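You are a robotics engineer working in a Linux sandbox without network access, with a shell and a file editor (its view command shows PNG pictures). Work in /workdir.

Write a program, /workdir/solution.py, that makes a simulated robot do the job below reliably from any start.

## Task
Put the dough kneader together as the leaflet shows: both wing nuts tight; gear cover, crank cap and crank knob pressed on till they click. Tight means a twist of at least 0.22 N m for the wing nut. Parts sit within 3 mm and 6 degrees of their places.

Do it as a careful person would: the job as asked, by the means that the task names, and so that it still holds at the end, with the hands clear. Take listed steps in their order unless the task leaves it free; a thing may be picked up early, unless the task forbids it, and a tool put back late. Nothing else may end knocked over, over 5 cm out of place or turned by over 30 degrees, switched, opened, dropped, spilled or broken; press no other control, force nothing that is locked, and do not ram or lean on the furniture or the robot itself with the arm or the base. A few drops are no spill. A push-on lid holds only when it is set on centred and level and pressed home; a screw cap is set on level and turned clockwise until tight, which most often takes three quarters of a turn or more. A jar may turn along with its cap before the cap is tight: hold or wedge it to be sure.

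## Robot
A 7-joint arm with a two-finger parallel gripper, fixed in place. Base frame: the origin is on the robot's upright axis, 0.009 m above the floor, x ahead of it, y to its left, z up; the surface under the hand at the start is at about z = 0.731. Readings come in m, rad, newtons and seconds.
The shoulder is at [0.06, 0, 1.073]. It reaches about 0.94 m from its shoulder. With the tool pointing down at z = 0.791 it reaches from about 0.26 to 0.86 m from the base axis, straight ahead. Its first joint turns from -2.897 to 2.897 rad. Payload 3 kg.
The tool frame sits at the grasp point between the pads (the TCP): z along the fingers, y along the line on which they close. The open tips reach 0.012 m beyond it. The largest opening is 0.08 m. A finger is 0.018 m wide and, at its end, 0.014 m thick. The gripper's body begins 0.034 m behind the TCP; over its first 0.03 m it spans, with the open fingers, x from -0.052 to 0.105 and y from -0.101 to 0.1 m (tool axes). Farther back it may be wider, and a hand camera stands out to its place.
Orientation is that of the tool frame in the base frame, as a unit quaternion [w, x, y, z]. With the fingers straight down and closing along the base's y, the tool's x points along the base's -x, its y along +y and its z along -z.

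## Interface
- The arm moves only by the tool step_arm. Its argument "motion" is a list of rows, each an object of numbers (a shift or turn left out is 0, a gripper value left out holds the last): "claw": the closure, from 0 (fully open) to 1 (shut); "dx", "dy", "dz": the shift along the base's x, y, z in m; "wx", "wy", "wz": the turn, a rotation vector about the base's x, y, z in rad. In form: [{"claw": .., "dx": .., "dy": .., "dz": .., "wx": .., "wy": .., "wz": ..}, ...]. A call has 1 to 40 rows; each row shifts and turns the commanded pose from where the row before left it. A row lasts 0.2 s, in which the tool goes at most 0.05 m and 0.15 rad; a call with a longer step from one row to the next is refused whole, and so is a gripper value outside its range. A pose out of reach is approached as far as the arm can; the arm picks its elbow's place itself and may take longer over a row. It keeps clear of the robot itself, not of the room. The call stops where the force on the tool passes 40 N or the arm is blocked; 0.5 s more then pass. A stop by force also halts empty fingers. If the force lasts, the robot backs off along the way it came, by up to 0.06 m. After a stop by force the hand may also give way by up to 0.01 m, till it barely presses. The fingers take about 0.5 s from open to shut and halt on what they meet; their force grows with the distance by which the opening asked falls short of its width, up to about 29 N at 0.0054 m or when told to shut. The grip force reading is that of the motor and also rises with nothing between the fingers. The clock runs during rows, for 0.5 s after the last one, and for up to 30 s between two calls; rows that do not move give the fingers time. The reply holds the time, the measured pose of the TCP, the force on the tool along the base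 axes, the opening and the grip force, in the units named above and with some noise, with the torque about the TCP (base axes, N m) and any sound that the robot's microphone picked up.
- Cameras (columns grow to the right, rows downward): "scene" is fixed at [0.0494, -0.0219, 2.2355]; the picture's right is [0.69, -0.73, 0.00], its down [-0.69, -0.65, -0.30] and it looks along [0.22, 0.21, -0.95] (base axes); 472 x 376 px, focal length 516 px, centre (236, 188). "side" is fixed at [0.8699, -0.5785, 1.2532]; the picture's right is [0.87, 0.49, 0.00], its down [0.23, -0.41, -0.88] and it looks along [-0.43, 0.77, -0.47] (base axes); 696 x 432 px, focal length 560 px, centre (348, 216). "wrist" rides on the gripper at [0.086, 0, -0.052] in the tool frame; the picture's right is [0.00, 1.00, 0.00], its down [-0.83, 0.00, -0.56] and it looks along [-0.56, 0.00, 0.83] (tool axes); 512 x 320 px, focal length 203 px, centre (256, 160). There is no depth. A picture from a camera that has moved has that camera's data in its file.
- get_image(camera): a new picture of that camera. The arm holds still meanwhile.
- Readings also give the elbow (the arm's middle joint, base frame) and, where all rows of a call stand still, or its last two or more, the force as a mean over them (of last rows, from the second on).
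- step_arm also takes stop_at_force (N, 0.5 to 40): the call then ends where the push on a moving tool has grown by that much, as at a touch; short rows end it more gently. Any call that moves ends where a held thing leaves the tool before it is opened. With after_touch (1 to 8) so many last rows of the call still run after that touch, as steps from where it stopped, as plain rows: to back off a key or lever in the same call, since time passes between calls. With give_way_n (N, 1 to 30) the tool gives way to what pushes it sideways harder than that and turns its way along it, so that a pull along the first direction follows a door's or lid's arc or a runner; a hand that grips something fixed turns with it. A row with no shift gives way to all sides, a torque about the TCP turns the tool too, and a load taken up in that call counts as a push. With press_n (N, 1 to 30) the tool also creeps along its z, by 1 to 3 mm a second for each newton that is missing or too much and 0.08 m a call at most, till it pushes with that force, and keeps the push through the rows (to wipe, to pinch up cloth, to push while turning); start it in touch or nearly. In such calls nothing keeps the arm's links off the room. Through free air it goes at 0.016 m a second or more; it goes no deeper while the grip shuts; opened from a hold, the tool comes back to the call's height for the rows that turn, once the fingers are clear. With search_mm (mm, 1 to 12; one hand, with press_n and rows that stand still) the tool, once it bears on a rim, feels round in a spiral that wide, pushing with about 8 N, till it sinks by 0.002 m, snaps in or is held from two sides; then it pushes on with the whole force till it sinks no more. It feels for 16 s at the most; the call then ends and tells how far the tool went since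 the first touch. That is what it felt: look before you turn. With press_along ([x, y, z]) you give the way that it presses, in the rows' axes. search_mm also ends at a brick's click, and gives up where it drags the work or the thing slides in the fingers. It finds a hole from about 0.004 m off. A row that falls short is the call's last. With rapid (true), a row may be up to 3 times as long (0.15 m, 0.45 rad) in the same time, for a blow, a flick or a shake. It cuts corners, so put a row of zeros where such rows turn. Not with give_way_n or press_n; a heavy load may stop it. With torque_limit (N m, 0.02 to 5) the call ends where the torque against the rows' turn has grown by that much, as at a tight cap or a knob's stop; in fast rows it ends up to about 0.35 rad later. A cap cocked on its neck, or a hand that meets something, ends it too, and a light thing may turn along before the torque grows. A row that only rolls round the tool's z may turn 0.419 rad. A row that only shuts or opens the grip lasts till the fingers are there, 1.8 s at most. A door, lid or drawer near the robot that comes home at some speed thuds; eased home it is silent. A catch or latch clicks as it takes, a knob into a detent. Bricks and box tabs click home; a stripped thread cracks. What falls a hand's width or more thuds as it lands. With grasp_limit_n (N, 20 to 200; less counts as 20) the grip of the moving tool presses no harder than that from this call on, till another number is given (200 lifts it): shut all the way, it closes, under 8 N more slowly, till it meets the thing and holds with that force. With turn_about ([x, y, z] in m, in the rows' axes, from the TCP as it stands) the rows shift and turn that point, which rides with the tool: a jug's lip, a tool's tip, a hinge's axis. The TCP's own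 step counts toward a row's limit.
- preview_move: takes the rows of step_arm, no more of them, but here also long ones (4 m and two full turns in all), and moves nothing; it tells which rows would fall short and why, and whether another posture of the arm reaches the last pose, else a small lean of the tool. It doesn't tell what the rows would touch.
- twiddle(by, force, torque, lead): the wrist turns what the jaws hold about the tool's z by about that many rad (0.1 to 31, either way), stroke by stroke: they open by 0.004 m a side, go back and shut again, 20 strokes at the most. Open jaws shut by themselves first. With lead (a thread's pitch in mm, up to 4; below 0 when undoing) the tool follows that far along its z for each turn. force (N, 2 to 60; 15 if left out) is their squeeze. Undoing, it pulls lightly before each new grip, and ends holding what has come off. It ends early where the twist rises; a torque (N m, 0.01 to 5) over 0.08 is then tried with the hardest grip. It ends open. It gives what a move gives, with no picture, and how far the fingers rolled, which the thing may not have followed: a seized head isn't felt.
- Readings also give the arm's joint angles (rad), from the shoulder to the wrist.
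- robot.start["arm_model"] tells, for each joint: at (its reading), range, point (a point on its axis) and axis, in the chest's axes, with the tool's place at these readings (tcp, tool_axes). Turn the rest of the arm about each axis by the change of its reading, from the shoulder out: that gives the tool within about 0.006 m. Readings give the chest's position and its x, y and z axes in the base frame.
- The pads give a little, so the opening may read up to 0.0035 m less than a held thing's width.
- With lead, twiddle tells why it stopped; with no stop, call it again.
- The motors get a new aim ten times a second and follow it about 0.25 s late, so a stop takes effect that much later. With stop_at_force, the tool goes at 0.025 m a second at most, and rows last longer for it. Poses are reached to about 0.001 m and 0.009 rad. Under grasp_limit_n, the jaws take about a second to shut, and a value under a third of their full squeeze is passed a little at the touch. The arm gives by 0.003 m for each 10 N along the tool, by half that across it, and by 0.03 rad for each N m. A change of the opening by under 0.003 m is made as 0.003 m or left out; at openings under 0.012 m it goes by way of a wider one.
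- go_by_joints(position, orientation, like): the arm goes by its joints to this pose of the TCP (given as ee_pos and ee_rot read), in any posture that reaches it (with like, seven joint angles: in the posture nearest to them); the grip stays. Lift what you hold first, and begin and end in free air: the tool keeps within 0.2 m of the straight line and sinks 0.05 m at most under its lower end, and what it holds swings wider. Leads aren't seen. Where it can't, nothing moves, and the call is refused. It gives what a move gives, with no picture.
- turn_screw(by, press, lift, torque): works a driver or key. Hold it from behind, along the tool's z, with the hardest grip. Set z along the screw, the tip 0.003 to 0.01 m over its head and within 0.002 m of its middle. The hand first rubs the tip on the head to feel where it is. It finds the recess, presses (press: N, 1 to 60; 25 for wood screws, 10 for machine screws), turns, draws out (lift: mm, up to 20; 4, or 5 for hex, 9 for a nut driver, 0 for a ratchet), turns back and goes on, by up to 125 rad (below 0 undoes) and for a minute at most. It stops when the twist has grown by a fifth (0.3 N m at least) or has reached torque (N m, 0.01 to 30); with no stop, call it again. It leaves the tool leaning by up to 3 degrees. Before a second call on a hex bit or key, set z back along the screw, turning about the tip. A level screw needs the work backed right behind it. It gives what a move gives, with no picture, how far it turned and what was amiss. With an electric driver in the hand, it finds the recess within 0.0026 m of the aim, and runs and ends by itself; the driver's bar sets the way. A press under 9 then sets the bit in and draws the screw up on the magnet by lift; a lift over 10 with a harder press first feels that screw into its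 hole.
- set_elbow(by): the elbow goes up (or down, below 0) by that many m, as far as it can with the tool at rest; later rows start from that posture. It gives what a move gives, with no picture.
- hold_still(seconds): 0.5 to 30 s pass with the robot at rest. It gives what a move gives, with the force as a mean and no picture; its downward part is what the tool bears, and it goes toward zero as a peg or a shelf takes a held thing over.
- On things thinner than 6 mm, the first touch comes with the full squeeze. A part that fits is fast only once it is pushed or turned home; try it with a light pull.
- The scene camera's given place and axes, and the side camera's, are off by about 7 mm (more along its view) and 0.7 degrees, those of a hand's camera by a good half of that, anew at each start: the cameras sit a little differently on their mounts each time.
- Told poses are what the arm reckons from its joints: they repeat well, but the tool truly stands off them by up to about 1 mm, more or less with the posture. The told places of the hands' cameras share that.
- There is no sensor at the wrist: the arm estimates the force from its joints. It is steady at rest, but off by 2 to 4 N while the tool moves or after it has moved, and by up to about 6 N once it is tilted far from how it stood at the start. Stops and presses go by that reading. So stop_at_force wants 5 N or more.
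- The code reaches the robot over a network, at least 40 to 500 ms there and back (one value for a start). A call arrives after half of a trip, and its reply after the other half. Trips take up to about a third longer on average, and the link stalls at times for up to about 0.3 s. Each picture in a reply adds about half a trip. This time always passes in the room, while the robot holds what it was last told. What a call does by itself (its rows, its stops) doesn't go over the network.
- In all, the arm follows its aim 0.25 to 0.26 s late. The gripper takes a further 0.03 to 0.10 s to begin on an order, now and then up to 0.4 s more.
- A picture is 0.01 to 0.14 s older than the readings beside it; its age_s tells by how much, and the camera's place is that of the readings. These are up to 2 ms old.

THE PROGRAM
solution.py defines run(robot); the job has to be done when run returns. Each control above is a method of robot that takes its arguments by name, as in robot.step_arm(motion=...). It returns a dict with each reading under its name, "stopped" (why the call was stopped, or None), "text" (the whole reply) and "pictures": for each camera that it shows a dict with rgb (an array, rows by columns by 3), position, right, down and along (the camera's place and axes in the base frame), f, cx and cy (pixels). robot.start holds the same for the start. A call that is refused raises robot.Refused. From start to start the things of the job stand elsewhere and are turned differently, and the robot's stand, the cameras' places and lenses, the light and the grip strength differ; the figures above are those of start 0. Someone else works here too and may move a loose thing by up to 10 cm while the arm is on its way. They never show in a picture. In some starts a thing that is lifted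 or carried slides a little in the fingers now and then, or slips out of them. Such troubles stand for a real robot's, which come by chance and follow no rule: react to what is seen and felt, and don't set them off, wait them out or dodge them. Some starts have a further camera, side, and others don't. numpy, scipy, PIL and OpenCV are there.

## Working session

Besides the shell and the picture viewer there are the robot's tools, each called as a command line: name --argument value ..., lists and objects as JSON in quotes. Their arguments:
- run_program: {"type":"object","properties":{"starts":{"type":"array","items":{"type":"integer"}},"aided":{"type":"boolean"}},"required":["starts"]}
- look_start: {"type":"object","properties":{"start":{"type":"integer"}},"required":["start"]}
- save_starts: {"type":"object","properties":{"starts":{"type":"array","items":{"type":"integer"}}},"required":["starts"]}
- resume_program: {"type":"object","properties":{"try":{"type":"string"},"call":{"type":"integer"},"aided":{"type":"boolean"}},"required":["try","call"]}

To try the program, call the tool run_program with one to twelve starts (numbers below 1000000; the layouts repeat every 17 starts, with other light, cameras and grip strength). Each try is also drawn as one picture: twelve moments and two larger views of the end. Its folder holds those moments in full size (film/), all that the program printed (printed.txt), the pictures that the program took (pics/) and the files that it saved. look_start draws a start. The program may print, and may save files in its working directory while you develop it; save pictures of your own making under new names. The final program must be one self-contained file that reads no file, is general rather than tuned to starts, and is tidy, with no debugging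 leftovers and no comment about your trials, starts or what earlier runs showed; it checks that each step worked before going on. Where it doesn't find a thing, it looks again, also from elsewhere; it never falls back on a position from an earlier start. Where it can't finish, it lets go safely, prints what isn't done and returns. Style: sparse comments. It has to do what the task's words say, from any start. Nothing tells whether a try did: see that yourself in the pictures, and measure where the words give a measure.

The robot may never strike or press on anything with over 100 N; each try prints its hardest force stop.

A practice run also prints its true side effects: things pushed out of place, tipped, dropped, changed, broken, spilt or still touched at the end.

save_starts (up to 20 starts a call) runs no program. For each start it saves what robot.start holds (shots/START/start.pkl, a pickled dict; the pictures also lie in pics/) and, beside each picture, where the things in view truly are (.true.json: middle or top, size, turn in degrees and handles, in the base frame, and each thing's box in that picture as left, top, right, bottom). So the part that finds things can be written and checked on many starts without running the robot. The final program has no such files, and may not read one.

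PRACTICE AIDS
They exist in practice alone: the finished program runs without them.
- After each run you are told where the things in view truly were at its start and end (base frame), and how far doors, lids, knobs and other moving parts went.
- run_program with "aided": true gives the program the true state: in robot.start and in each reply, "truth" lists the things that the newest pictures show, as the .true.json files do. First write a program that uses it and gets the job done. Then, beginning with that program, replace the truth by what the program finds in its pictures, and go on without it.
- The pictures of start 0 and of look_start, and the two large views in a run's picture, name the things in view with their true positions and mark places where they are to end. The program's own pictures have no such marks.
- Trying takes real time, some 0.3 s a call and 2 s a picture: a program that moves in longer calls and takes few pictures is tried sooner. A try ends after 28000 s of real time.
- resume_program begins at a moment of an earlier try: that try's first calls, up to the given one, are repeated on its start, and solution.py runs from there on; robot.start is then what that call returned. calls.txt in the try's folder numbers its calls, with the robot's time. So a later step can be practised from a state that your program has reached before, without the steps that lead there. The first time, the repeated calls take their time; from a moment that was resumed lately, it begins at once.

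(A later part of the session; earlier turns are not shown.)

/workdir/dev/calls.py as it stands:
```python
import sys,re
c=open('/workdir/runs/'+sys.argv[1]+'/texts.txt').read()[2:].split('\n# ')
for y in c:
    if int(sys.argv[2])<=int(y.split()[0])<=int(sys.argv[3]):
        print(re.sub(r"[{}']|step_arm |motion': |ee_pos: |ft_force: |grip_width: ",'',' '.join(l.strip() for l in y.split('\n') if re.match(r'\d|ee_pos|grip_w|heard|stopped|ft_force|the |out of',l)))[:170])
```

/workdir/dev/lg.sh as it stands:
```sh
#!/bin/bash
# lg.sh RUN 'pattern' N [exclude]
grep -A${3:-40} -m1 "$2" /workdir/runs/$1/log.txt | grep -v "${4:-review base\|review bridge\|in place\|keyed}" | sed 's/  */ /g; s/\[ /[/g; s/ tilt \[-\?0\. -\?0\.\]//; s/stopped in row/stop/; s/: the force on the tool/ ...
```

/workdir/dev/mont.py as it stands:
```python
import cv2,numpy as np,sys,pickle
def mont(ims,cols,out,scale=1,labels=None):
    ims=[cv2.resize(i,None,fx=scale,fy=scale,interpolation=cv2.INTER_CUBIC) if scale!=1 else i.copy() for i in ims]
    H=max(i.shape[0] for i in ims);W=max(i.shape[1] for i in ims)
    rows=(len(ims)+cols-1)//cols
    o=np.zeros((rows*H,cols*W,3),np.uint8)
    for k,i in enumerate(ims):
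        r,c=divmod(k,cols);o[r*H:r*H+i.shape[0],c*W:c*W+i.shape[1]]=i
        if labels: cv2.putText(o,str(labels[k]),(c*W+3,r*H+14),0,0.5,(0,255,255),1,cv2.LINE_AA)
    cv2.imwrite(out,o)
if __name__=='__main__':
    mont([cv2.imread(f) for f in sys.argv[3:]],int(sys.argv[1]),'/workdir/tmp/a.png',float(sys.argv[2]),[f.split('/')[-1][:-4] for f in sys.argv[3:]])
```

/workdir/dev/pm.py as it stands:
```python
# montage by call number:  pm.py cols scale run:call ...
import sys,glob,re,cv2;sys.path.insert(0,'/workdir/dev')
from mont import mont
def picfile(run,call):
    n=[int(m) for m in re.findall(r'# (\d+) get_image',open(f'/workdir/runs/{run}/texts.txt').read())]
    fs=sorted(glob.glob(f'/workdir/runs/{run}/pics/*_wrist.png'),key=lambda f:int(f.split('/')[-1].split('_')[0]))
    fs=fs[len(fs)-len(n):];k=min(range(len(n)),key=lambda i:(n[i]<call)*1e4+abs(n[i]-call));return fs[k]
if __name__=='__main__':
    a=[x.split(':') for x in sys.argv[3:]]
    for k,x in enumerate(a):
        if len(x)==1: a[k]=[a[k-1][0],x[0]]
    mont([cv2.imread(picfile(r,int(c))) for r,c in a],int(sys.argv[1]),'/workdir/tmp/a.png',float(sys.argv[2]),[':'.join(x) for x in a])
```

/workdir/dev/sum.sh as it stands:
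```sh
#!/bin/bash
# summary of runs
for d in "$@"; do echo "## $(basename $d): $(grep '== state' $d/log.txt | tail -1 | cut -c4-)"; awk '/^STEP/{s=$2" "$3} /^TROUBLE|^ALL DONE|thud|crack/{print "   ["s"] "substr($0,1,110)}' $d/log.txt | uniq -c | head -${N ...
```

run_program --starts '[17,30,18,19,20,21,22,23,24,25,26,27]'

```text
start 17: the program ran to its end; ended at 929 s after 435 calls; force stops 2, the hardest at 82 N; side effects: none; picture: runs/026_start17/film.png
truly, at the start (base frame, m): kneader base middle [0.422, 0.288, 0.818], turned -45.0 degrees; kneader bowl middle [0.219, 0.653, 0.799], turned 132.0 degrees; drive shaft middle [0.286, 0.436, 0.819], turned -49.0 degrees; dough blade middle [0.028, 0.505, 0.779], turned 132.0 degrees; pillar sleeve middle [0.384, 0.521, 0.807], turned -49.0 degrees; pillar sleeve middle [0.335, 0.479, 0.807], turned -49.0 degrees; kneader bridge middle [0.677, -0.012, 0.781], turned 41.0 degrees; brass bush middle [0.624, 0.035, 0.762], turned -49.0 degrees; large gear middle [0.84, 0.206, 0.755], turned -123.0 degrees; steel pinion middle [0.587, 0.143, 0.783], turned -78.0 degrees; kneader crank middle [0.355, 0.117, 0.76], turned 136.0 degrees; breaker rod middle [0.16, 0.414, 0.795], turned -49.0 degrees; water dripper middle [0.105, 0.458, 0.776], turned 4.0 degrees; wing nut middle [0.498, -0.075, 0.757], turned 22.0 degrees; wing nut middle [0.708, -0.079, 0.753], turned 49.0 degrees; gear cover middle [0.686, 0.128, 0.77], turned -38.0 degrees
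truly, at the end (base frame, m): kneader base middle [0.422, 0.288, 0.818], turned -45.0 degrees; kneader bowl middle [0.219, 0.653, 0.799], turned 132.0 degrees; drive shaft middle [0.286, 0.436, 0.819], turned -49.0 degrees; dough blade middle [0.028, 0.505, 0.779], turned 132.0 degrees; pillar sleeve middle [0.384, 0.521, 0.807], turned -49.0 degrees; pillar sleeve middle [0.335, 0.479, 0.807], turned -49.0 degrees; kneader bridge middle [0.678, -0.014, 0.781], turned 41.0 degrees; post washer middle [0.459, 0.042, 0.763], turned -49.0 degrees; post washer middle [0.495, 0.0, 0.763], turned -49.0 degrees; brass bush middle [0.625, 0.033, 0.762], turned -49.0 degrees; large gear middle [0.607, 0.381, 0.755], turned -90.0 degrees; steel pinion middle [0.617, 0.116, 0.763], turned -156.0 degrees; kneader crank middle [0.355, 0.117, 0.76], turned 136.0 degrees; breaker rod middle [0.16, 0.414, 0.795], turned -49.0 degrees; water dripper middle [0.738, 0.286, 0.763], turned 47.0 degrees; wing nut middle [0.707, -0.18, 0.755], turned 180.0 degrees

start 30: the program ran to its end; ended at 675 s after 262 calls; force stops 1, the hardest at 44 N; side effects: none; picture: runs/026_start30/film.png
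truly, at the start (base frame, m): kneader base middle [0.418, 0.505, 0.806], turned -34.0 degrees; kneader bowl middle [0.116, 0.786, 0.788], turned 43.0 degrees; drive shaft middle [0.239, 0.606, 0.807], turned -34.0 degrees; dough blade middle [0.192, 0.46, 0.762], turned -10.0 degrees; pillar sleeve middle [0.311, 0.714, 0.795], turned -34.0 degrees; pillar sleeve middle [0.275, 0.66, 0.795], turned -34.0 degrees; kneader bridge middle [0.738, 0.281, 0.769], turned 56.0 degrees; post washer middle [0.512, 0.275, 0.751], turned -34.0 degrees; post washer middle [0.557, 0.245, 0.751], turned -34.0 degrees; brass bush middle [0.674, 0.312, 0.75], turned -34.0 degrees; large gear middle [0.729, 0.402, 0.751], turned -116.0 degrees; steel pinion middle [0.769, 0.536, 0.763], turned 71.0 degrees; kneader crank middle [0.635, 0.249, 0.756], turned -124.0 degrees; breaker rod middle [0.124, 0.55, 0.783], turned -34.0 degrees; water dripper middle [0.424, 0.338, 0.756], turned 71.0 degrees; wing nut middle [0.286, 0.436, 0.743], turned 84.0 degrees
truly, at the end (base frame, m): kneader base middle [0.417, 0.503, 0.806], turned -34.0 degrees; kneader bowl middle [0.116, 0.786, 0.788], turned 43.0 degrees; drive shaft middle [0.239, 0.606, 0.807], turned -34.0 degrees; dough blade middle [0.192, 0.46, 0.762], turned -10.0 degrees; pillar sleeve middle [0.311, 0.714, 0.795], turned -34.0 degrees; pillar sleeve middle [0.275, 0.66, 0.795], turned -34.0 degrees; kneader bridge middle [0.737, 0.28, 0.769], turned 57.0 degrees; post washer middle [0.511, 0.274, 0.751], turned -33.0 degrees; post washer middle [0.557, 0.243, 0.751], turned -33.0 degrees; brass bush middle [0.673, 0.311, 0.75], turned -33.0 degrees; large gear middle [0.728, 0.401, 0.751], turned -116.0 degrees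; steel pinion middle [0.737, 0.502, 0.746], turned -164.0 degrees; kneader crank middle [0.634, 0.248, 0.756], turned -124.0 degrees; breaker rod middle [0.124, 0.55, 0.783], turned -34.0 degrees; water dripper middle [0.424, 0.338, 0.756], turned 71.0 degrees; wing nut middle [-0.072, 0.691, 0.743], turned -30.0 degrees

start 18: the program ran to its end; ended at 522 s after 264 calls; force stops 0; side effects: none; picture: runs/026_start18/film.png
truly, at the start (base frame, m): kneader base middle [0.467, 0.201, 0.814], turned -58.0 degrees; kneader bowl middle [0.338, 0.583, 0.796], turned -82.0 degrees; drive shaft middle [0.357, 0.37, 0.815], turned -60.0 degrees; dough blade middle [0.14, 0.511, 0.773], turned 70.0 degrees; pillar sleeve middle [0.469, 0.435, 0.803], turned -60.0 degrees; pillar sleeve middle [0.413, 0.403, 0.803], turned -60.0 degrees; kneader bridge middle [0.661, -0.142, 0.777], turned 30.0 degrees; post washer middle [0.456, -0.047, 0.759], turned -60.0 degrees; post washer middle [0.483, -0.095, 0.759], turned -60.0 degrees; brass bush middle [0.617, -0.086, 0.758], turned -60.0 degrees; large gear middle [0.834, 0.057, 0.751], turned 147.0 degrees; steel pinion middle [0.655, -0.005, 0.779], turned 17.0 degrees; kneader crank middle [0.401, -0.002, 0.756], turned 66.0 degrees; breaker rod middle [0.229, 0.37, 0.791], turned -60.0 degrees; water dripper middle [0.297, 0.206, 0.764], turned -156.0 degrees; wing nut middle [0.368, 0.079, 0.752], turned 139.0 degrees
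truly, at the end (base frame, m): kneader base middle [0.467, 0.201, 0.814], turned -58.0 degrees; kneader bowl middle [0.338, 0.583, 0.796], turned -82.0 degrees; drive shaft middle [0.357, 0.37, 0.815], turned -60.0 degrees; dough blade middle [0.14, 0.511, 0.773], turned 70.0 degrees; pillar sleeve middle [0.469, 0.435, 0.803], turned -60.0 degrees; pillar sleeve middle [0.413, 0.403, 0.803], turned -60.0 degrees; kneader bridge middle [0.661, -0.142, 0.777], turned 30.0 degrees; post washer middle [0.657, -0.337, 0.743], turned 160.0 degrees; post washer middle [0.484, -0.095, 0.759], turned -60.0 degrees; brass bush middle [0.618, -0.086, 0.758], turned -60.0 degrees; large gear middle [0.834, 0.057, 0.751], turned 147.0 degrees; steel pinion middle [0.605, 0.327, 0.771], turned 60.0 degrees; kneader crank middle [0.401, -0.002, 0.756], turned 66.0 degrees; breaker rod middle [0.229, 0.37, 0.791], turned -60.0 degrees; water dripper middle [0.297, 0.206, 0.764], turned -156.0 degrees; wing nut middle [0.66, 0.218, 0.752], turned 60.0 degrees

start 19: the program ran to its end; ended at 1090 s after 480 calls; force stops 0; side effects: none; picture: runs/026_start19/film.png
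truly, at the start (base frame, m): kneader base middle [0.403, 0.407, 0.809], turned -40.0 degrees; kneader bowl middle [0.128, 0.721, 0.791], turned 144.0 degrees; drive shaft middle [0.241, 0.529, 0.811], turned -39.0 degrees; dough blade middle [-0.003, 0.589, 0.771], turned 158.0 degrees; pillar sleeve middle [0.323, 0.63, 0.798], turned -39.0 degrees; pillar sleeve middle [0.282, 0.579, 0.798], turned -39.0 degrees; kneader bridge middle [0.705, 0.157, 0.772], turned 51.0 degrees; post washer middle [0.48, 0.173, 0.755], turned -39.0 degrees; post washer middle [0.522, 0.138, 0.755], turned -39.0 degrees; brass bush middle [0.645, 0.193, 0.754], turned -39.0 degrees; large gear middle [0.726, 0.301, 0.755], turned -39.0 degrees; steel pinion middle [0.804, 0.372, 0.766], turned -171.0 degrees; kneader crank middle [0.416, 0.207, 0.751], turned 46.0 degrees; breaker rod middle [0.121, 0.485, 0.786], turned -39.0 degrees; water dripper middle [0.098, 0.421, 0.76], turned 68.0 degrees; wing nut middle [0.239, 0.375, 0.747], turned -35.0 degrees
truly, at the end (base frame, m): kneader base middle [0.403, 0.407, 0.809], turned -40.0 degrees; kneader bowl middle [0.128, 0.721, 0.791], turned 144.0 degrees; drive shaft middle [0.241, 0.529, 0.811], turned -39.0 degrees; dough blade middle [-0.003, 0.589, 0.771], turned 158.0 degrees; pillar sleeve middle [0.323, 0.63, 0.798], turned -39.0 degrees; pillar sleeve middle [0.282, 0.579, 0.798], turned -39.0 degrees; kneader bridge middle [0.705, 0.157, 0.772], turned 51.0 degrees; post washer middle [0.48, 0.173, 0.755], turned -39.0 degrees; post washer middle [0.522, 0.138, 0.755], turned -39.0 degrees; brass bush middle [0.645, 0.193, 0.754], turned -39.0 degrees; large gear middle [0.726, 0.301, 0.755], turned -39.0 degrees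; steel pinion middle [0.878, 0.078, 0.747], turned 36.0 degrees; kneader crank middle [0.416, 0.207, 0.751], turned 46.0 degrees; breaker rod middle [0.121, 0.485, 0.786], turned -39.0 degrees; water dripper middle [0.098, 0.421, 0.76], turned 68.0 degrees; wing nut middle [0.553, 0.539, 0.747], turned -89.0 degrees

start 20: the program ran to its end; ended at 1689 s after 829 calls; force stops 1, the hardest at 40 N; side effects: none; picture: runs/026_start20/film.png
truly, at the start (base frame, m): kneader base middle [0.439, 0.463, 0.814], turned -48.0 degrees; kneader bowl middle [0.269, 0.769, 0.796], turned -50.0 degrees; drive shaft middle [0.302, 0.614, 0.816], turned -50.0 degrees; dough blade middle [0.11, 0.7, 0.776], turned -16.0 degrees; pillar sleeve middle [0.401, 0.697, 0.804], turned -50.0 degrees; pillar sleeve middle [0.352, 0.656, 0.804], turned -50.0 degrees; kneader bridge middle [0.69, 0.162, 0.778], turned 40.0 degrees; post washer middle [0.472, 0.22, 0.76], turned -50.0 degrees; post washer middle [0.507, 0.178, 0.76], turned -50.0 degrees; brass bush middle [0.638, 0.209, 0.759], turned -50.0 degrees; large gear middle [0.675, 0.281, 0.76], turned 173.0 degrees; steel pinion middle [0.528, 0.084, 0.772], turned -70.0 degrees; kneader crank middle [0.361, 0.339, 0.757], turned -38.0 degrees; breaker rod middle [0.176, 0.592, 0.792], turned -50.0 degrees; water dripper middle [0.236, 0.463, 0.765], turned 23.0 degrees; wing nut middle [0.303, 0.406, 0.752], turned 58.0 degrees
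truly, at the end (base frame, m): kneader base middle [0.438, 0.463, 0.814], turned -48.0 degrees; kneader bowl middle [0.269, 0.769, 0.796], turned -50.0 degrees; drive shaft middle [0.302, 0.614, 0.816], turned -50.0 degrees; dough blade middle [0.11, 0.7, 0.776], turned -16.0 degrees; pillar sleeve middle [0.401, 0.697, 0.804], turned -50.0 degrees; pillar sleeve middle [0.352, 0.656, 0.804], turned -50.0 degrees; kneader bridge middle [0.695, 0.156, 0.778], turned 40.0 degrees; post washer middle [0.476, 0.213, 0.76], turned -50.0 degrees; post washer middle [0.512, 0.171, 0.76], turned -50.0 degrees; brass bush middle [0.642, 0.203, 0.759], turned -50.0 degrees; large gear middle [0.679, 0.276, 0.76], turned 174.0 degrees; steel pinion middle [0.528, 0.084, 0.772], turned -71.0 degrees; kneader crank middle [0.635, 0.506, 0.757], turned -120.0 degrees; breaker rod middle [0.176, 0.592, 0.792], turned -50.0 degrees; water dripper middle [0.236, 0.463, 0.765], turned 23.0 degrees; wing nut middle [0.809, 0.096, 0.752], turned 0.0 degrees

start 21: the program ran to its end; ended at 1170 s after 508 calls; force stops 0; side effects: none; picture: runs/026_start21/film.png
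truly, at the start (base frame, m): kneader base middle [0.506, 0.173, 0.82], turned -59.0 degrees; kneader bowl middle [0.349, 0.558, 0.802], turned -122.0 degrees; drive shaft middle [0.382, 0.343, 0.822], turned -57.0 degrees; dough blade middle [0.227, 0.413, 0.782], turned -141.0 degrees; pillar sleeve middle [0.491, 0.414, 0.809], turned -57.0 degrees; pillar sleeve middle [0.436, 0.379, 0.809], turned -57.0 degrees; kneader bridge middle [0.71, -0.153, 0.783], turned 33.0 degrees; post washer middle [0.5, -0.069, 0.766], turned -57.0 degrees; post washer middle [0.53, -0.115, 0.766], turned -57.0 degrees; brass bush middle [0.664, -0.099, 0.765], turned -57.0 degrees; large gear middle [0.559, -0.06, 0.766], turned 55.0 degrees; steel pinion middle [0.428, -0.032, 0.777], turned -106.0 degrees; kneader crank middle [0.665, 0.008, 0.77], turned -57.0 degrees; breaker rod middle [0.254, 0.338, 0.797], turned -57.0 degrees; water dripper middle [0.38, 0.075, 0.771], turned 105.0 degrees; wing nut middle [0.623, -0.13, 0.766], turned -19.0 degrees
truly, at the end (base frame, m): kneader base middle [0.506, 0.173, 0.82], turned -59.0 degrees; kneader bowl middle [0.349, 0.558, 0.802], turned -122.0 degrees; drive shaft middle [0.382, 0.343, 0.822], turned -57.0 degrees; dough blade middle [0.227, 0.413, 0.782], turned -141.0 degrees; pillar sleeve middle [0.491, 0.414, 0.809], turned -57.0 degrees; pillar sleeve middle [0.436, 0.379, 0.809], turned -57.0 degrees; kneader bridge middle [0.707, -0.153, 0.783], turned 33.0 degrees; post washer middle [0.495, -0.069, 0.766], turned -57.0 degrees; post washer middle [0.64, 0.356, 0.75], turned -12.0 degrees; brass bush middle [0.66, -0.1, 0.765], turned -57.0 degrees; large gear middle [0.556, -0.061, 0.766], turned 56.0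 degrees; steel pinion middle [0.428, -0.032, 0.777], turned -106.0 degrees; kneader crank middle [0.695, 0.267, 0.762], turned -120.0 degrees; breaker rod middle [0.254, 0.338, 0.797], turned -57.0 degrees; water dripper middle [0.14, 0.566, 0.765], turned 32.0 degrees; wing nut middle [0.617, -0.13, 0.766], turned -19.0 degrees

start 22: the program ran to its end; ended at 740 s after 333 calls; force stops 0; side effects: none; picture: runs/026_start22/film.png
truly, at the start (base frame, m): kneader base middle [0.38, 0.414, 0.817], turned -32.0 degrees; kneader bowl middle [0.118, 0.646, 0.799], turned -32.0 degrees; drive shaft middle [0.198, 0.509, 0.819], turned -32.0 degrees; dough blade middle [-0.02, 0.497, 0.778], turned -117.0 degrees; pillar sleeve middle [0.266, 0.619, 0.806], turned -32.0 degrees; pillar sleeve middle [0.232, 0.564, 0.806], turned -32.0 degrees; kneader bridge middle [0.707, 0.2, 0.78], turned 58.0 degrees; post washer middle [0.481, 0.187, 0.762], turned -32.0 degrees; post washer middle [0.528, 0.158, 0.762], turned -32.0 degrees; brass bush middle [0.642, 0.229, 0.761], turned -32.0 degrees; large gear middle [0.8, 0.427, 0.754], turned 179.0 degrees; steel pinion middle [0.611, 0.156, 0.782], turned 136.0 degrees; kneader crank middle [0.61, 0.331, 0.767], turned 148.0 degrees; breaker rod middle [0.085, 0.449, 0.794], turned -32.0 degrees; water dripper middle [0.217, 0.372, 0.768], turned 156.0 degrees; wing nut middle [0.412, 0.23, 0.755], turned 108.0 degrees
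truly, at the end (base frame, m): kneader base middle [0.38, 0.414, 0.817], turned -32.0 degrees; kneader bowl middle [0.118, 0.646, 0.799], turned -32.0 degrees; drive shaft middle [0.198, 0.509, 0.819], turned -32.0 degrees; dough blade middle [-0.02, 0.497, 0.778], turned -117.0 degrees; pillar sleeve middle [0.266, 0.619, 0.806], turned -32.0 degrees; pillar sleeve middle [0.232, 0.564, 0.806], turned -32.0 degrees; kneader bridge middle [0.707, 0.2, 0.78], turned 58.0 degrees; post washer middle [0.481, 0.187, 0.762], turned -32.0 degrees; post washer middle [0.528, 0.158, 0.762], turned -32.0 degrees; brass bush middle [0.642, 0.229, 0.761], turned -32.0 degrees; large gear middle [0.514, 0.577, 0.754], turned 90.0 degrees; steel pinion middle [0.619, 0.145, 0.772], turned -163.0 degrees; kneader crank middle [0.794, 0.051, 0.759], turned -30.0 degrees; breaker rod middle [0.085, 0.449, 0.794], turned -32.0 degrees; water dripper middle [0.217, 0.372, 0.768], turned 156.0 degrees; wing nut middle [0.412, 0.23, 0.755], turned 108.0 degrees

start 23: the program ran to its end; ended at 1225 s after 483 calls; force stops 0; side effects: none; picture: runs/026_start23/film.png
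truly, at the start (base frame, m): kneader base middle [0.523, 0.383, 0.815], turned -55.0 degrees; kneader bowl middle [0.381, 0.764, 0.797], turned -132.0 degrees; drive shaft middle [0.42, 0.547, 0.817], turned -56.0 degrees; dough blade middle [0.188, 0.694, 0.774], turned 59.0 degrees; pillar sleeve middle [0.529, 0.619, 0.804], turned -56.0 degrees; pillar sleeve middle [0.474, 0.583, 0.804], turned -56.0 degrees; kneader bridge middle [0.754, 0.054, 0.778], turned 34.0 degrees; post washer middle [0.543, 0.137, 0.761], turned -56.0 degrees; post washer middle [0.574, 0.091, 0.761], turned -56.0 degrees; brass bush middle [0.707, 0.107, 0.76], turned -56.0 degrees; large gear middle [0.904, 0.219, 0.753], turned 140.0 degrees; steel pinion middle [0.758, 0.147, 0.78], turned -56.0 degrees; kneader crank middle [0.448, 0.233, 0.757], turned 163.0 degrees; breaker rod middle [0.293, 0.541, 0.792], turned -56.0 degrees; water dripper middle [0.38, 0.352, 0.766], turned 151.0 degrees; wing nut middle [0.813, -0.046, 0.753], turned 173.0 degrees
truly, at the end (base frame, m): kneader base middle [0.522, 0.382, 0.815], turned -54.0 degrees; kneader bowl middle [0.381, 0.764, 0.797], turned -132.0 degrees; drive shaft middle [0.42, 0.547, 0.817], turned -56.0 degrees; dough blade middle [0.188, 0.694, 0.774], turned 59.0 degrees; pillar sleeve middle [0.529, 0.619, 0.804], turned -56.0 degrees; pillar sleeve middle [0.474, 0.583, 0.804], turned -56.0 degrees; kneader bridge middle [0.752, 0.054, 0.778], turned 34.0 degrees; brass bush middle [0.705, 0.107, 0.76], turned -56.0 degrees; large gear middle [0.718, 0.384, 0.753], turned -120.0 degrees; steel pinion middle [0.753, 0.148, 0.78], turned -56.0 degrees; kneader crank middle [0.756, -0.149, 0.757], turned -151.0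 degrees; breaker rod middle [0.293, 0.541, 0.792], turned -56.0 degrees; water dripper middle [0.38, 0.352, 0.766], turned 151.0 degrees; wing nut middle [0.813, -0.046, 0.753], turned 173.0 degrees; wing nut middle [0.114, 0.766, 0.753], turned -180.0 degrees; gear cover middle [0.763, 0.261, 0.767], turned -56.0 degrees

start 24: the program ran to its end; ended at 754 s after 311 calls; force stops 0; side effects: kn nut0 on the floor; picture: runs/026_start24/film.png
truly, at the start (base frame, m): kneader base middle [0.207, 0.429, 0.811], turned -12.0 degrees; kneader bowl middle [-0.164, 0.598, 0.793], turned 157.0 degrees; drive shaft middle [0.007, 0.47, 0.813], turned -13.0 degrees; dough blade middle [-0.186, 0.382, 0.773], turned 103.0 degrees; pillar sleeve middle [0.036, 0.597, 0.801], turned -13.0 degrees; pillar sleeve middle [0.021, 0.534, 0.801], turned -13.0 degrees; kneader bridge middle [0.588, 0.342, 0.775], turned 77.0 degrees; post washer middle [0.378, 0.256, 0.757], turned -13.0 degrees; post washer middle [0.432, 0.244, 0.757], turned -13.0 degrees; brass bush middle [0.517, 0.348, 0.756], turned -13.0 degrees; large gear middle [0.542, 0.48, 0.757], turned -13.0 degrees; steel pinion middle [0.557, 0.635, 0.769], turned 159.0 degrees; kneader crank middle [0.611, 0.61, 0.754], turned 78.0 degrees; breaker rod middle [-0.081, 0.378, 0.789], turned -13.0 degrees; water dripper middle [-0.037, 0.292, 0.762], turned -96.0 degrees; wing nut middle [0.168, 0.28, 0.749], turned -88.0 degrees
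truly, at the end (base frame, m):

start 25: the program ran to its end; ended at 662 s after 339 calls; force stops 3, the hardest at 60 N; side effects: kn nut1 on the floor; picture: runs/026_start25/film.png
truly, at the start (base frame, m): kneader base middle [0.377, 0.405, 0.816], turned -39.0 degrees; kneader bowl middle [0.157, 0.677, 0.798], turned -41.0 degrees; drive shaft middle [0.214, 0.529, 0.817], turned -41.0 degrees; dough blade middle [0.022, 0.529, 0.777], turned -129.0 degrees; pillar sleeve middle [0.299, 0.628, 0.805], turned -41.0 degrees; pillar sleeve middle [0.256, 0.578, 0.805], turned -41.0 degrees; kneader bridge middle [0.668, 0.145, 0.779], turned 49.0 degrees; post washer middle [0.443, 0.167, 0.761], turned -41.0 degrees; post washer middle [0.485, 0.131, 0.761], turned -41.0 degrees; brass bush middle [0.609, 0.183, 0.76], turned -41.0 degrees; large gear middle [0.781, 0.447, 0.753], turned 16.0 degrees; steel pinion middle [0.378, 0.147, 0.773], turned 147.0 degrees; kneader crank middle [0.58, 0.287, 0.766], turned -41.0 degrees; breaker rod middle [0.093, 0.488, 0.793], turned -41.0 degrees; water dripper middle [0.347, 0.236, 0.766], turned 165.0 degrees; wing nut middle [0.523, 0.108, 0.761], turned 104.0 degrees
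truly, at the end (base frame, m): kneader base middle [0.377, 0.405, 0.816], turned -39.0 degrees; kneader bowl middle [0.157, 0.677, 0.798], turned -41.0 degrees; drive shaft middle [0.214, 0.529, 0.817], turned -41.0 degrees; dough blade middle [0.022, 0.529, 0.777], turned -129.0 degrees; pillar sleeve middle [0.299, 0.628, 0.805], turned -41.0 degrees; pillar sleeve middle [0.256, 0.578, 0.805], turned -41.0 degrees; kneader bridge middle [0.668, 0.145, 0.779], turned 49.0 degrees; post washer middle [0.439, 0.188, 0.753], turned -44.0 degrees; post washer middle [0.485, 0.131, 0.761], turned -41.0 degrees; brass bush middle [0.804, 0.107, 0.752], turned 10.0 degrees; large gear middle [0.721, -0.012, 0.753], turned 0.0 degrees; steel pinion middle [0.378, 0.147, 0.773], turned 147.0 degrees; kneader crank middle [0.58, 0.287, 0.766], turned -41.0 degrees; breaker rod middle [0.093, 0.488, 0.793], turned -41.0 degrees; water dripper middle [0.347, 0.236, 0.766], turned 165.0 degrees; wing nut middle [0.523, 0.108, 0.761], turned 104.0 degrees

start 26: the program ran to its end; ended at 2134 s after 758 calls; force stops 0; side effects: none; picture: runs/026_start26/film.png
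truly, at the start (base frame, m): kneader base middle [0.411, 0.492, 0.803], turned -45.0 degrees; kneader bowl middle [0.209, 0.778, 0.785], turned -45.0 degrees; drive shaft middle [0.256, 0.626, 0.804], turned -45.0 degrees; dough blade middle [0.173, 0.499, 0.763], turned 26.0 degrees; pillar sleeve middle [0.347, 0.718, 0.792], turned -45.0 degrees; pillar sleeve middle [0.301, 0.672, 0.792], turned -45.0 degrees; kneader bridge middle [0.681, 0.21, 0.766], turned 45.0 degrees; post washer middle [0.458, 0.248, 0.748], turned -45.0 degrees; post washer middle [0.497, 0.209, 0.748], turned -45.0 degrees; brass bush middle [0.624, 0.252, 0.747], turned -45.0 degrees; large gear middle [0.81, 0.451, 0.74], turned 124.0 degrees; steel pinion middle [0.511, 0.154, 0.768], turned -171.0 degrees; kneader crank middle [0.689, 0.08, 0.745], turned 85.0 degrees; breaker rod middle [0.132, 0.594, 0.78], turned -45.0 degrees; water dripper middle [0.009, 0.724, 0.753], turned 40.0 degrees; wing nut middle [0.275, 0.455, 0.74], turned -61.0 degrees
truly, at the end (base frame, m): kneader base middle [0.411, 0.492, 0.803], turned -45.0 degrees; kneader bowl middle [0.209, 0.778, 0.785], turned -45.0 degrees; drive shaft middle [0.256, 0.626, 0.804], turned -45.0 degrees; dough blade middle [0.069, 0.592, 0.76], turned -49.0 degrees; pillar sleeve middle [0.347, 0.718, 0.792], turned -45.0 degrees; pillar sleeve middle [0.301, 0.672, 0.792], turned -45.0 degrees; kneader bridge middle [0.681, 0.21, 0.766], turned 45.0 degrees; post washer middle [0.373, 0.312, 0.732], turned -124.0 degrees; post washer middle [0.497, 0.209, 0.748], turned -45.0 degrees; brass bush middle [0.624, 0.253, 0.747], turned -49.0 degrees; large gear middle [0.8, 0.078, 0.74], turned 36.0 degrees; steel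 pinion middle [0.511, 0.154, 0.768], turned -172.0 degrees; kneader crank middle [0.689, 0.08, 0.745], turned 85.0 degrees; breaker rod middle [0.132, 0.594, 0.78], turned -45.0 degrees; water dripper middle [0.009, 0.724, 0.753], turned 40.0 degrees; wing nut middle [0.275, 0.456, 0.74], turned -56.0 degrees

start 27: the program ran to its end; ended at 625 s after 290 calls; force stops 0; side effects: none; picture: runs/026_start27/film.png
truly, at the start (base frame, m): kneader base middle [0.441, 0.371, 0.802], turned -42.0 degrees; kneader bowl middle [0.214, 0.65, 0.784], turned -42.0 degrees; drive shaft middle [0.269, 0.501, 0.804], turned -42.0 degrees; dough blade middle [0.051, 0.574, 0.764], turned -30.0 degrees; pillar sleeve middle [0.355, 0.598, 0.791], turned -42.0 degrees; pillar sleeve middle [0.312, 0.549, 0.791], turned -42.0 degrees; kneader bridge middle [0.716, 0.109, 0.765], turned 48.0 degrees; post washer middle [0.492, 0.135, 0.747], turned -42.0 degrees; post washer middle [0.533, 0.098, 0.747], turned -42.0 degrees; brass bush middle [0.657, 0.148, 0.747], turned -42.0 degrees; large gear middle [0.81, 0.36, 0.74], turned -19.0 degrees; steel pinion middle [0.732, 0.218, 0.767], turned -57.0 degrees; kneader crank middle [0.561, 0.163, 0.752], turned -52.0 degrees; breaker rod middle [0.147, 0.462, 0.779], turned -42.0 degrees; water dripper middle [0.233, 0.359, 0.753], turned 111.0 degrees; wing nut middle [0.309, 0.302, 0.74], turned -31.0 degrees
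truly, at the end (base frame, m): kneader base middle [0.441, 0.371, 0.802], turned -42.0 degrees; kneader bowl middle [0.214, 0.65, 0.784], turned -42.0 degrees; drive shaft middle [0.269, 0.501, 0.804], turned -42.0 degrees; dough blade middle [0.051, 0.574, 0.764], turned -30.0 degrees; pillar sleeve middle [0.355, 0.598, 0.791], turned -42.0 degrees; pillar sleeve middle [0.312, 0.549, 0.791], turned -42.0 degrees; kneader bridge middle [0.717, 0.109, 0.765], turned 48.0 degrees; post washer middle [0.03, 0.734, 0.731], turned -66.0 degrees; post washer middle [0.534, 0.099, 0.747], turned -42.0 degrees; brass bush middle [0.658, 0.148, 0.747], turned -42.0 degrees; large gear middle [0.793, -0.031, 0.74], turned 1.0 degrees; steel pinion middle [0.733, 0.218, 0.767], turned -57.0 degrees; kneader crank middle [0.7, 0.435, 0.744], turned -120.0 degrees; breaker rod middle [0.147, 0.462, 0.779], turned -42.0 degrees; water dripper middle [0.761, -0.049, 0.747], turned -11.0 degrees; wing nut middle [0.506, 0.561, 0.74], turned -60.0 degrees
```

```bash
cd /workdir; N=30 dev/sum.sh runs/026_start* | grep -v 'thud$\|DROP\|TROUBLE x' | sed 's/TROUBLE //; s/  */ /g' | cut -c1-100
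```

```text
## 026_start17: state 3 call 435 pic 160 t 928.5 cpu 200 MB 265 06:09:47
 2 [] the fingers missed the part 
 1 [0 gear] none: RECOVERED in 34 s [ -2.65 -0.1 -21.79] yaw 44.9 tilt [-0.1 8.9]
 1 [1 dripper] none: RECOVERED in 36 s [ 6.23 0.02 -46.28] yaw -127.1 tilt [ 0.2 -9.3]
 1 [2 nut] none: RECOVERED in 40 s [ 0.09 -0.09 -13.94] yaw 179.6 tilt [0. 0.5]
 1 [3 knob] the arm was stopped on its way stopped in row 16: the force on the tool passed its limit
 5 [3 knob] the knob can't be reached 
 1 [3 knob] FATAL gave up
## 026_start18: state 3 call 264 pic 99 t 522.1 cpu 96 MB 264 06:01:01
 1 [0 nut] none: RECOVERED in 42 s [ -0.79 -0.29 -13.32] yaw 0.4 tilt [-0.1 0.4]
 6 [1 knob] the knob can't be reached 
 1 [1 knob] FATAL gave up
 1 [2 washer] something is in the way of the fingers 
 1 [2 washer] none: RECOVERED in 51 s [ 0.36 -0.1 -11.52] yaw -106.7 tilt [-0. 0.4]
 1 [3 pinion] none: RECOVERED in 39 s [ -0.42 -0.27 -31.94] yaw -1.1 tilt [-0.1 1.1]
## 026_start19: state 1 call 480 pic 156 t 1089.8 cpu 200 MB 262 06:11:41
 1 [0 cover] none: RECOVERED in 41 s [ 10.82 -0.56 -27.93] yaw 179.7 tilt [ 0.1 -0.2]
 1 [1 pinion] the fingers missed the part 
 1 [1 pinion] the pinion has moved 
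 1 [1 pinion] the part slipped out of the fingers stopped in row 9: the held thing left the tool; th
 2 [1 pinion] the pinion can't be taken as it lies 
 1 [1 pinion] the part slipped out of the fingers stopped in row 9: the held thing left the tool; th
 1 [1 pinion] FATAL gave up
## 026_start20: state 1 call 829 pic 353 t 1689.0 cpu 427 MB 263 06:21:08
 1 [0 nut] the nut is nowhere to be seen 
 1 [0 nut] FATAL the nut is nowhere to be seen
 1 [1 knob] something is in the way of the fingers 
 1 [1 knob] the knob can't be taken as it lies 
 1 [1 knob] the arm was stopped on its way stopped in row 18: the force on the tool passed its limit
 1 [1 knob] the knob can't be taken as it lies 
 1 [1 knob] the knob is nowhere to be seen 
 1 [1 knob] FATAL the knob is nowhere to be seen
## 026_start21: state 3 call 508 pic 171 t 1169.8 cpu 231 MB 266 06:13:34
 1 [0 cap] none: RECOVERED in 38 s [ 0.25 0.1 -14.02] yaw -100.4 tilt [-0. 0.8]
 1 [1 crank] none: RECOVERED in 40 s [ 35.93 0.08 -13.27] yaw 180.0 tilt [-0.4 -0.6]
 1 [2 washer] none: RECOVERED in 38 s [ 0.61 0.16 -13.41] yaw -71.5 tilt [ 0.1 -1.4]
 2 [3 dripper] the dripper can't be taken as it lies 
 1 [3 dripper] the part slipped out of the fingers stopped in row 12: the held thing left the tool; 
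 1 [3 dripper] none: RECOVERED in 719 s [-18.95 0.05 -41.1 ] yaw 179.8 tilt [-0.1 30. ]
## 026_start22: state 1 call 333 pic 138 t 740.0 cpu 185 MB 264 06:07:25
 1 [0 cover] none: RECOVERED in 46 s [ 10.24 0.01 -28.33] yaw 180.0 tilt [ 0.3 -0.2]
 1 [1 pinion] the pinion is nowhere to be seen 
 1 [1 pinion] FATAL the pinion is nowhere to be seen
## 026_start23: state 1 call 483 pic 168 t 1224.6 cpu 329 MB 263 06:15:51
 2 [0 washer] something is in the way of the fingers 
 1 [0 washer] none: RECOVERED in 82 s [ 0.01 0.09 -12.31] yaw -93.5 tilt [0. 0.3]
 1 [1 nut] the nut can't be taken as it lies the wrist leant on something, up to 6 N | hardest press
 1 [1 nut] the nut can't be taken as it lies hardest press of base, trunk or arm so far: 46 N
 1 [1 nut] none: RECOVERED in 840 s [ -0.04 0.08 -13.83] yaw 179.1 tilt [ 0. -0.5]
## 026_start24: state 1 call 311 pic 114 t 754.0 cpu 247 MB 263 06:08:40
 1 [0 washer] something is in the way of the fingers 
 1 [0 washer] none: RECOVERED in 68 s [ 0.14 0.09 -11.64] yaw -149.7 tilt [0. 0.1]
 1 [1 nut] the nut is nowhere to be seen out of reach, approached as far as the arm can: row 1
 1 [1 nut] FATAL the nut is nowhere to be seen
## 026_start25: state 2 call 339 pic 122 t 662.0 cpu 132 MB 265 06:05:21
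 1 [] something is in the way of the fingers 
 2 [] the fingers missed the part 
 1 [] the part slipped out of the fingers stopped in row 9: the held thing left the tool; the comman
 3 [0 washer] something is in the way of the fingers 
 1 [0 washer] the part slipped out of the fingers stopped in row 3: the force on the tool passed its
 2 [0 washer] something is in the way of the fingers 
 1 [0 washer] FATAL gave up
 1 [1 cover] none: RECOVERED in 40 s [ 10.21 0.3 -27.75] yaw -179.9 tilt [-0.2 -0.4]
 1 [2 bush] none: RECOVERED in 38 s [ -0.55 0.16 -19.89] yaw 28.5 tilt [-0.2 1.8]
## 026_start26: state 3 call 758 pic 262 t 2133.8 cpu 469 MB 263 06:25:27
 1 [] the part slipped out of the fingers stopped in row 9: the held thing left the tool; the comman
 2 [0 washer] something is in the way of the fingers 
 1 [0 washer] none: RECOVERED in 86 s [ 0.87 0.34 -14.15] yaw -93.1 tilt [ 0.1 -0.5]
 1 [1 cover] none: RECOVERED in 46 s [ 10.36 0.49 -29. ] yaw 180.0 tilt [-0.1 -0.3]
 1 [2 bush] FATAL the part slipped out of the fingers
 1 [3 blade] the part slipped out of the fingers stopped in row 9: the held thing left the tool; the
 6 [3 blade] the blade can't be taken as it lies 
 1 [3 blade] FATAL gave up
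## 026_start27: state 3 call 290 pic 102 t 625.2 cpu 120 MB 263 06:03:33
 1 [0 cap] none: RECOVERED in 34 s [ 0.04 -0.11 -15.75] yaw -157.1 tilt [-0. -0.4]
 1 [1 crank] none: RECOVERED in 41 s [ 35.92 -0.06 -12.75] yaw 179.9 tilt [-0.1 -1.2]
 1 [2 washer] something is in the way of the fingers 
 1 [2 washer] none: RECOVERED in 54 s [ -0.14 0.22 -12.25] yaw -122.7 tilt [ 0.1 -0.1]
 1 [3 dripper] none: RECOVERED in 37 s [ 0.79 -0.26 -46.61] yaw -107.7 tilt [-0.3 -0.8]
## 026_start30: state -1 call 262 pic 96 t 675.3 cpu 226 MB 263 06:08:29
 1 [] the fingers missed the part 
 2 [] something is in the way of the fingers 
 1 [] the part slipped out of the fingers heard: thud | stopped in row 6: the held thing left the to
```

```bash
cd /workdir && for s in 17 30 20 25; do echo "## $s"; python3 dev/calls.py 026_start$s 0 2000 | grep -B2 'passed its' | cut -c1-150; done
```

```text
## 17
290 15, rapid: True [0.5239, 0.1731, 0.9224] [0.0, 0.1, -0.2] 0.08
291 get_image camera: wrist
292 18, rapid: True [0.524, 0.1707, 0.8304] [-0.7, 0.0, -0.1] 0.0 stopped in row 16: the force on the tool passed its limit at 82 N (the readings are 
--
323 get_image camera: wrist
324 18, rapid: True [0.5289, 0.1761, 0.8303] [-9.0, 0.6, 29.8] 0.0
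325 26, stop_at_force: 7 [0.5306, 0.1756, 0.8324] [-0.6, -0.6, -1.0] 0.0 stopped in row 3: the force on the tool passed its limit at 42 N (the reading
## 30
218 18, rapid: True [0.4546, 0.308, 0.7855] [0.8, -0.1, 0.2] 0.0
219 19, stop_at_force: 7 [0.4546, 0.3076, 0.762] [0.0, -0.3, 6.5] 0.0 stopped in row 15: the force on the tool changed by as much as was asked; the co
220 24, press_n: 7, press_along: [0, 0, -1] [0.4801, 0.3323, 0.7469] [1.9, -1.6, 3.3] 0.0 stopped in row 20: the force on the tool passed its limit at
## 20
491 15, rapid: True [0.5371, 0.3279, 0.922] [-0.8, 1.1, 1.4] 0.08
492 get_image camera: wrist
493 21, rapid: True [0.5263, 0.3349, 0.8264] [-0.1, 1.5, 1.2] 0.0 stopped in row 18: the force on the tool passed its limit at 40 N (the readings are 
## 25
129 get_image camera: wrist
130 9, stop_at_force: 12 [0.464, 0.0857, 0.7668] [1.3, -0.8, 0.8] 0.05
131 1 [0.4642, 0.085, 0.7676] [0.8, -0.2, 1.3] 0.0139 stopped in row 1: the force on the tool passed its limit at 57 N (the readings are from after th
--
213 6, press_n: 5, press_along: [0, 0, -1] [0.4396, 0.1887, 0.7661] [0.2, -2.2, 5.5] 0.0298
214 1 [0.4397, 0.189, 0.7662] [0.3, -1.0, 3.6] 0.0138
215 9 [0.4391, 0.1888, 0.7677] [-0.5, -0.2, 2.5] 0.0 stopped in row 3: the force on the tool passed its limit at 60 N (the readings are from after the
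--
233 12, rapid: True [0.439, 0.188, 0.7818] [0.6, -1.1, -0.7] 0.0298
234 get_image camera: wrist
235 7, stop_at_force: 12 [0.439, 0.1877, 0.7731] [0.8, -0.4, -0.7] 0.0298 stopped in row 4: the force on the tool passed its limit at 40 N (the readin
```

```bash
cd /workdir && X='track\|in place\|keyed\|SOUND'; W=165 dev/lg.sh 026_start17 'STEP 3' 24 "$X"; echo; W=165 dev/lg.sh 026_start18 'STEP 1' 20 "$X"; echo; W=165 dev/lg.sh 026_start20 'STEP 1' 60 "$X"
```

```text
STEP 3 knob
 closeup knob [-0.01 -0.5 -0.24] yaw 15.3 1.06
 grasp knob -1.3 [0. -0. -27.] yaw -51.8 cost 0.0 roll 0.80 lean 0 w 26 True
 closed 10.0 0.0248 [-1. 0. 0.4] [-0.19 0.19 -0.23] yaw 0.1 tilt [-0. -0.3]
TROUBLE DROP heard: thud
 searched knob [('[170.59 -17.49 10.18] yaw -34.2 tilt [-27. -51.1]', '0.80'), ('[170.6 -17.48 10.19] yaw -30.0 tilt [-26.9 -51.2]', '0.80'), ('[-6.78 -205.13 3.25] 
 closeup knob [0.44 0.13 0.4 ] yaw 0.5 tilt [0.8 0.1] 0.76
 rescan knob [170.55 -17.38 10.77] yaw -33.2 tilt [-26.1 -51.6] 0.76 [0.76 0.39 0.76 0.43]
 grasp knob 300.0 None False
 drag [21.47 2.43 32.91] yaw -170.6 tilt [-9.2 73.5] [41.6 -17.15 0. ] 19.066667991140747
 travel stopped stop 16 passed its limit at 82 N (the readings are from after the stop); the commanded pose is now the measured one [3.83 0.41 11.83] yaw 0.1 tilt [0
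TROUBLE the arm was stopped on its way stop 16 passed its limit at 82 N (the readings are from after the stop); the commanded pose is now the measured one
 closeup knob [-0.43 -0.06 1.23] yaw -3.7 tilt [-5.6 -0.4] 0.73
 rescan knob [169.81 -17.07 11.28] yaw -28.7 tilt [-33. -50.2] 0.79 [0.73 0.32 0.79 0.37]
 grasp knob 300.0 None False
 drag [21.82 -0.85 32.12] yaw -173.7 tilt [2.5 76.7] [41.6 -17.15 0. ] 19.339725040380213
 closeup knob [-0.15 2.89 0.19] yaw 3.1 tilt [5.3 -0.3] 0.06
 rescan knob [177.44 -21.87 10.69] yaw 46.1 0.19 [0.06 0.19 0.1 0.13]
 searched knob [('[169.77 -16.83 11.32] yaw -41.4 tilt [-39.2 -50. ]', '0.82'), ('[169.75 -16.78 11.3 ] yaw -29.2 tilt [-38.9 -49.9]', '0.82'), ('[119.12 -244.84 25.
 closeup knob [0.47 0.29 0.12] yaw 0.5 tilt [1. 0.1] 0.77
 rescan knob [169.91 -16.59 11.65] yaw -36.3 tilt [-37.8 -50.2] 0.77 [0.77 0.39 0.77 0.39]
 grasp knob 300.0 None False

STEP 1 knob
 closeup knob [0. -0.23 -0.96] yaw -6.6 1.05
 grasp knob -2.6 [0. 0. -27.] yaw -117.8 cost 0.0 roll 2.13 lean 0 w 26 True
 closed 10.0 0.0249 [-0.5 0.6 4.4] [-0.15 -0.07 0.29] yaw 0.2
TROUBLE DROP heard: thud
 searched knob [('[158.07 -7.37 10.01] yaw -96.0 tilt [-80. 8.5]', '0.82'), ('[102.82 -242.85 24.32] yaw -84.7 tilt [-88.4 -8.1]', '0.73'), ('[0.89 -206.53 10.02] ya
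 closeup knob [-1.07 0.1 0.26] yaw 0.1 tilt [0.6 0. ] 0.85
 rescan knob [158.22 -6.95 9. ] yaw -95.4 tilt [-80.1 7.6] 0.85 [0.85 0.43 0.85 0.24]
 grasp knob 300.0 None False
TROUBLE the knob can't be reached 
 closeup knob [0.02 -0.09 -0.02] yaw -0.0 tilt [-0.2 0. ] 0.85
 rescan knob [158.09 -7.05 9.46] yaw -95.7 tilt [-82. 8.2] 0.85 [0.85 0.43 0.85 0.34]
 grasp knob 300.0 None False
TROUBLE the knob can't be reached 
 closeup knob [0.08 0.06 0.1 ] yaw 0.1 tilt [0.4 0. ] 0.82
 rescan knob [158.18 -6.97 9.64] yaw -95.3 tilt [-82.3 7.6] 0.82 [0.82 0.42 0.82 0.3 ]
 grasp knob 300.0 None False
TROUBLE the knob can't be reached 

STEP 1 knob
 closeup knob [0.05 -0.13 0.32] yaw 0.7 1.08
 grasp knob -2.5 [-0. 0. -27.] yaw -110.6 cost 0.0 roll 1.45 lean 0 w 26 True
 closed 10.0 0.025 [1.1 0.6 1.6] [-0.17 0.44 -0.22] yaw -0.2 tilt [-0.2 -0.4]
TROUBLE DROP heard: thud
 searched knob [('[171.58 -18.64 9.47] yaw 0.1 tilt [-2.6 -54.1]', '0.67'), ('[173.59 -19.24 16.36] yaw -5.4 tilt [-7.5 -80.1]', '0.63'), ('[173.59 -19.25 16.37] yaw
 closeup knob [-0.08 -1.3 0.06] yaw -1.5 tilt [-2. 0.1] 0.71
 rescan knob [171.46 -19.94 9.5 ] yaw -2.4 tilt [-5. -54.] 0.71 [0.71 0.37 0.71 0.39]
 closeup knob [-6.6 0.48 0.81] yaw 2.0 tilt [2.6 26.3] 0.72
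 rescan knob [171.77 -18.59 10.08] yaw -3.1 tilt [-2.2 -54.4] 0.72 [0.72 0.41 0.72 0.32]
 grasp knob 92.7 [-22.25 0. -9.82] yaw 164.2 tilt [0. 75.4] cost 0.9 roll 1.76 lean 25 w 26 False
 blocked [-1.06 -0.17 3.41] yaw -0.3 tilt [-0.1 -0.2] 
TROUBLE something is in the way of the fingers 
 closeup knob [-0.8 0.44 -0.17] yaw 1.2 tilt [1.7 0. ] 0.72
 rescan knob [171.56 -18.08 9.45] yaw 1.4 tilt [-0.1 -54.7] 0.73 [0.72 0.39 0.73 0.37]
 grasp knob 300.0 None False
 drag [20.47 -7.93 33.24] yaw 136.4 tilt [14.9 67.4] [42.37 -15.15 0. ] 14.888614441466867
 closeup knob [3.59 4.67 3.82] yaw -4.2 tilt [-5.9 0.4] 0.07
 rescan knob [176.64 -34.53 10.51] yaw 47.2 0.22 [0.07 0.22 0.11 0.14]
 searched knob [('[175.38 -18.63 10.49] yaw -1.7 tilt [-2.4 -80.4]', '0.81'), ('[175.37 -18.64 10.56] yaw -1.7 tilt [-2.4 -80.4]', '0.81'), ('[145.93 -249.75 20.69] 
 closeup knob [-0.51 0.02 -0.63] yaw 0.0 tilt [0.1 0. ] 0.76
 rescan knob [175.92 -18.62 9.89] yaw -1.6 tilt [-2.3 -80.4] 0.76 [0.76 0.33 0.76 0.37]
 grasp knob 300.0 None False
 drag [21.79 -7.52 26.86] yaw 136.6 tilt [15.6 91.8] [42.37 -15.15 0. ] 14.138326846115215
 closeup knob [-5.35 4.95 7.28] yaw 2.4 tilt [12.2 0.3] 0.05
 rescan knob [165.97 -12.6 19.17] yaw 102.5 tilt [78.6 17.4] 0.23 [0.05 0.16 0.23 0.13]
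 searched knob [('[173.53 -16.69 11.34] yaw -2.4 tilt [-3.3 -80.4]', '0.72'), ('[173.53 -16.74 11.42] yaw -2.5 tilt [-3.5 -80.4]', '0.72'), ('[144.64 -250.1 18.67] y
 closeup knob [-2.03 0.6 -3.12] yaw 0.1 tilt [0.5 -3.1] 0.73
 rescan knob [176.29 -16.2 8.83] yaw -1.8 tilt [-2.8 -83.5] 0.73 [0.73 0.4 0.73 0.34]
 grasp knob 300.0 None False
 drag [21.74 -7.54 25.09] yaw 135.3 tilt [16.8 96.9] [42.37 -15.15 0. ] 13.963808388481235
 closeup knob [-3.56 1.57 6.17] yaw 1.0 tilt [9.4 0.1] 0.05
 rescan knob [180.91 -32.76 10.88] yaw 48.0 0.17 [0.05 0.17 0.08 0.14]
 searched knob [('[174.35 -17.25 10.52] yaw -2.4 tilt [-3.4 -80.4]', '0.74'), ('[174.27 -17.31 10.58] yaw -2.5 tilt [-3.6 -80.4]', '0.74')]
 closeup knob [-3.58 -0.06 -2.74] yaw 0.0 tilt [0.1 0. ] 0.69
 rescan knob [176.46 -17.4 6.52] yaw -2.3 tilt [-3.2 -80.4] 0.69 [0.69 0.37 0.69 0.32]
 closeup knob [-3.88 -0.1 -3.17] yaw -0.0 tilt [-0.1 0. ] 0.70
 rescan knob [176.75 -17.52 6.23] yaw -2.6 tilt [-3.7 -80.4] 0.70 [0.7 0.38 0.7 0.34]
 searched knob [('[174.78 -16.71 9.07] yaw -0.9 tilt [-1.3 -80.5]', '0.79'), ('[179.55 -18.23 21.25] yaw -4.0 tilt [-5.7 -80.3]', '0.53')]
 closeup knob [-2.76 0.77 -2.38] yaw 0.1 tilt [0.9 0. ] 0.72
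 rescan knob [176.68 -15.98 5.95] yaw -0.0 tilt [-0.1 -80.5] 0.72 [0.72 0.38 0.72 0.32]
 grasp knob 300.0 None False
 drag [21.74 -7.6 26.16] yaw 134.2 tilt [16.7 94.2] [42.37 -15.15 0. ] 13.994380210540365
 closeup knob [-2.1 2.42 5.93] yaw 0.7 tilt [5.1 0. ] 0.05
 rescan knob [182.64 -25.94 40.52] yaw 131.9 tilt [180. 0.] 0.16 [0.05 0.15 0.08 0.16]
 searched knob [('[176.37 -14.37 8.9 ] yaw -1.8 tilt [-2.6 -80.4]', '0.72'), ('[176.37 -14.39 9.02] yaw -1.8 tilt [-2.6 -80.4]', '0.72'), ('[-116.7 331.25 11.88] yaw
 closeup knob [-1.68 -0.08 -1.21] yaw 0.1 tilt [0.4 0. ] 0.68
 rescan knob [177.28 -14.49 7.05] yaw -1.4 tilt [-2. -80.5] 0.68 [0.68 0.37 0.68 0.35]
 closeup knob [0.4 0.48 -0.65] yaw 0.0 tilt [2.1 -4. ] 0.74
 rescan knob [177.08 -13.97 9.32] yaw 1.3 tilt [0.2 -84.5] 0.74 [0.74 0.36 0.74 0.31]
 grasp knob 300.0 None False
 drag [21.65 -7.96 25.07] yaw 131.9 tilt [19.3 96.6] [42.37 -15.15 0. ] 13.76062105694448
TROUBLE the knob can't be taken as it lies 
 closeup knob [14.29 3.5 5.15] yaw 1.2 tilt [2. -25.8] 0.05
 rescan knob [179.27 -30.37 9.14] yaw 47.9 0.18 [0.05 0.18 0.12 0.16]
 searched knob [('[176.47 -14.15 8.87] yaw -1.2 tilt [-1.7 -80.5]', '0.73'), ('[176.48 -14.15 8.83] yaw -1.2 tilt [-1.7 -80.5]', '0.73'), ('[144.17 -14.14 16.55] yaw
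 closeup knob [-1.33 0.03 -0.86] yaw 0.1 tilt [0.6 0. ] 0.70
```

```bash
cd /workdir && grep 'state 0' runs/026_start18/log.txt; python3 dev/pm.py 3 1.0 026_start17:287 289 291 026_start20:488 490 492 026_start18:140 142 144
```

```text
== state 0 call 106 pic 40 t 216.2 cpu 57 MB 264 05:55:19
```

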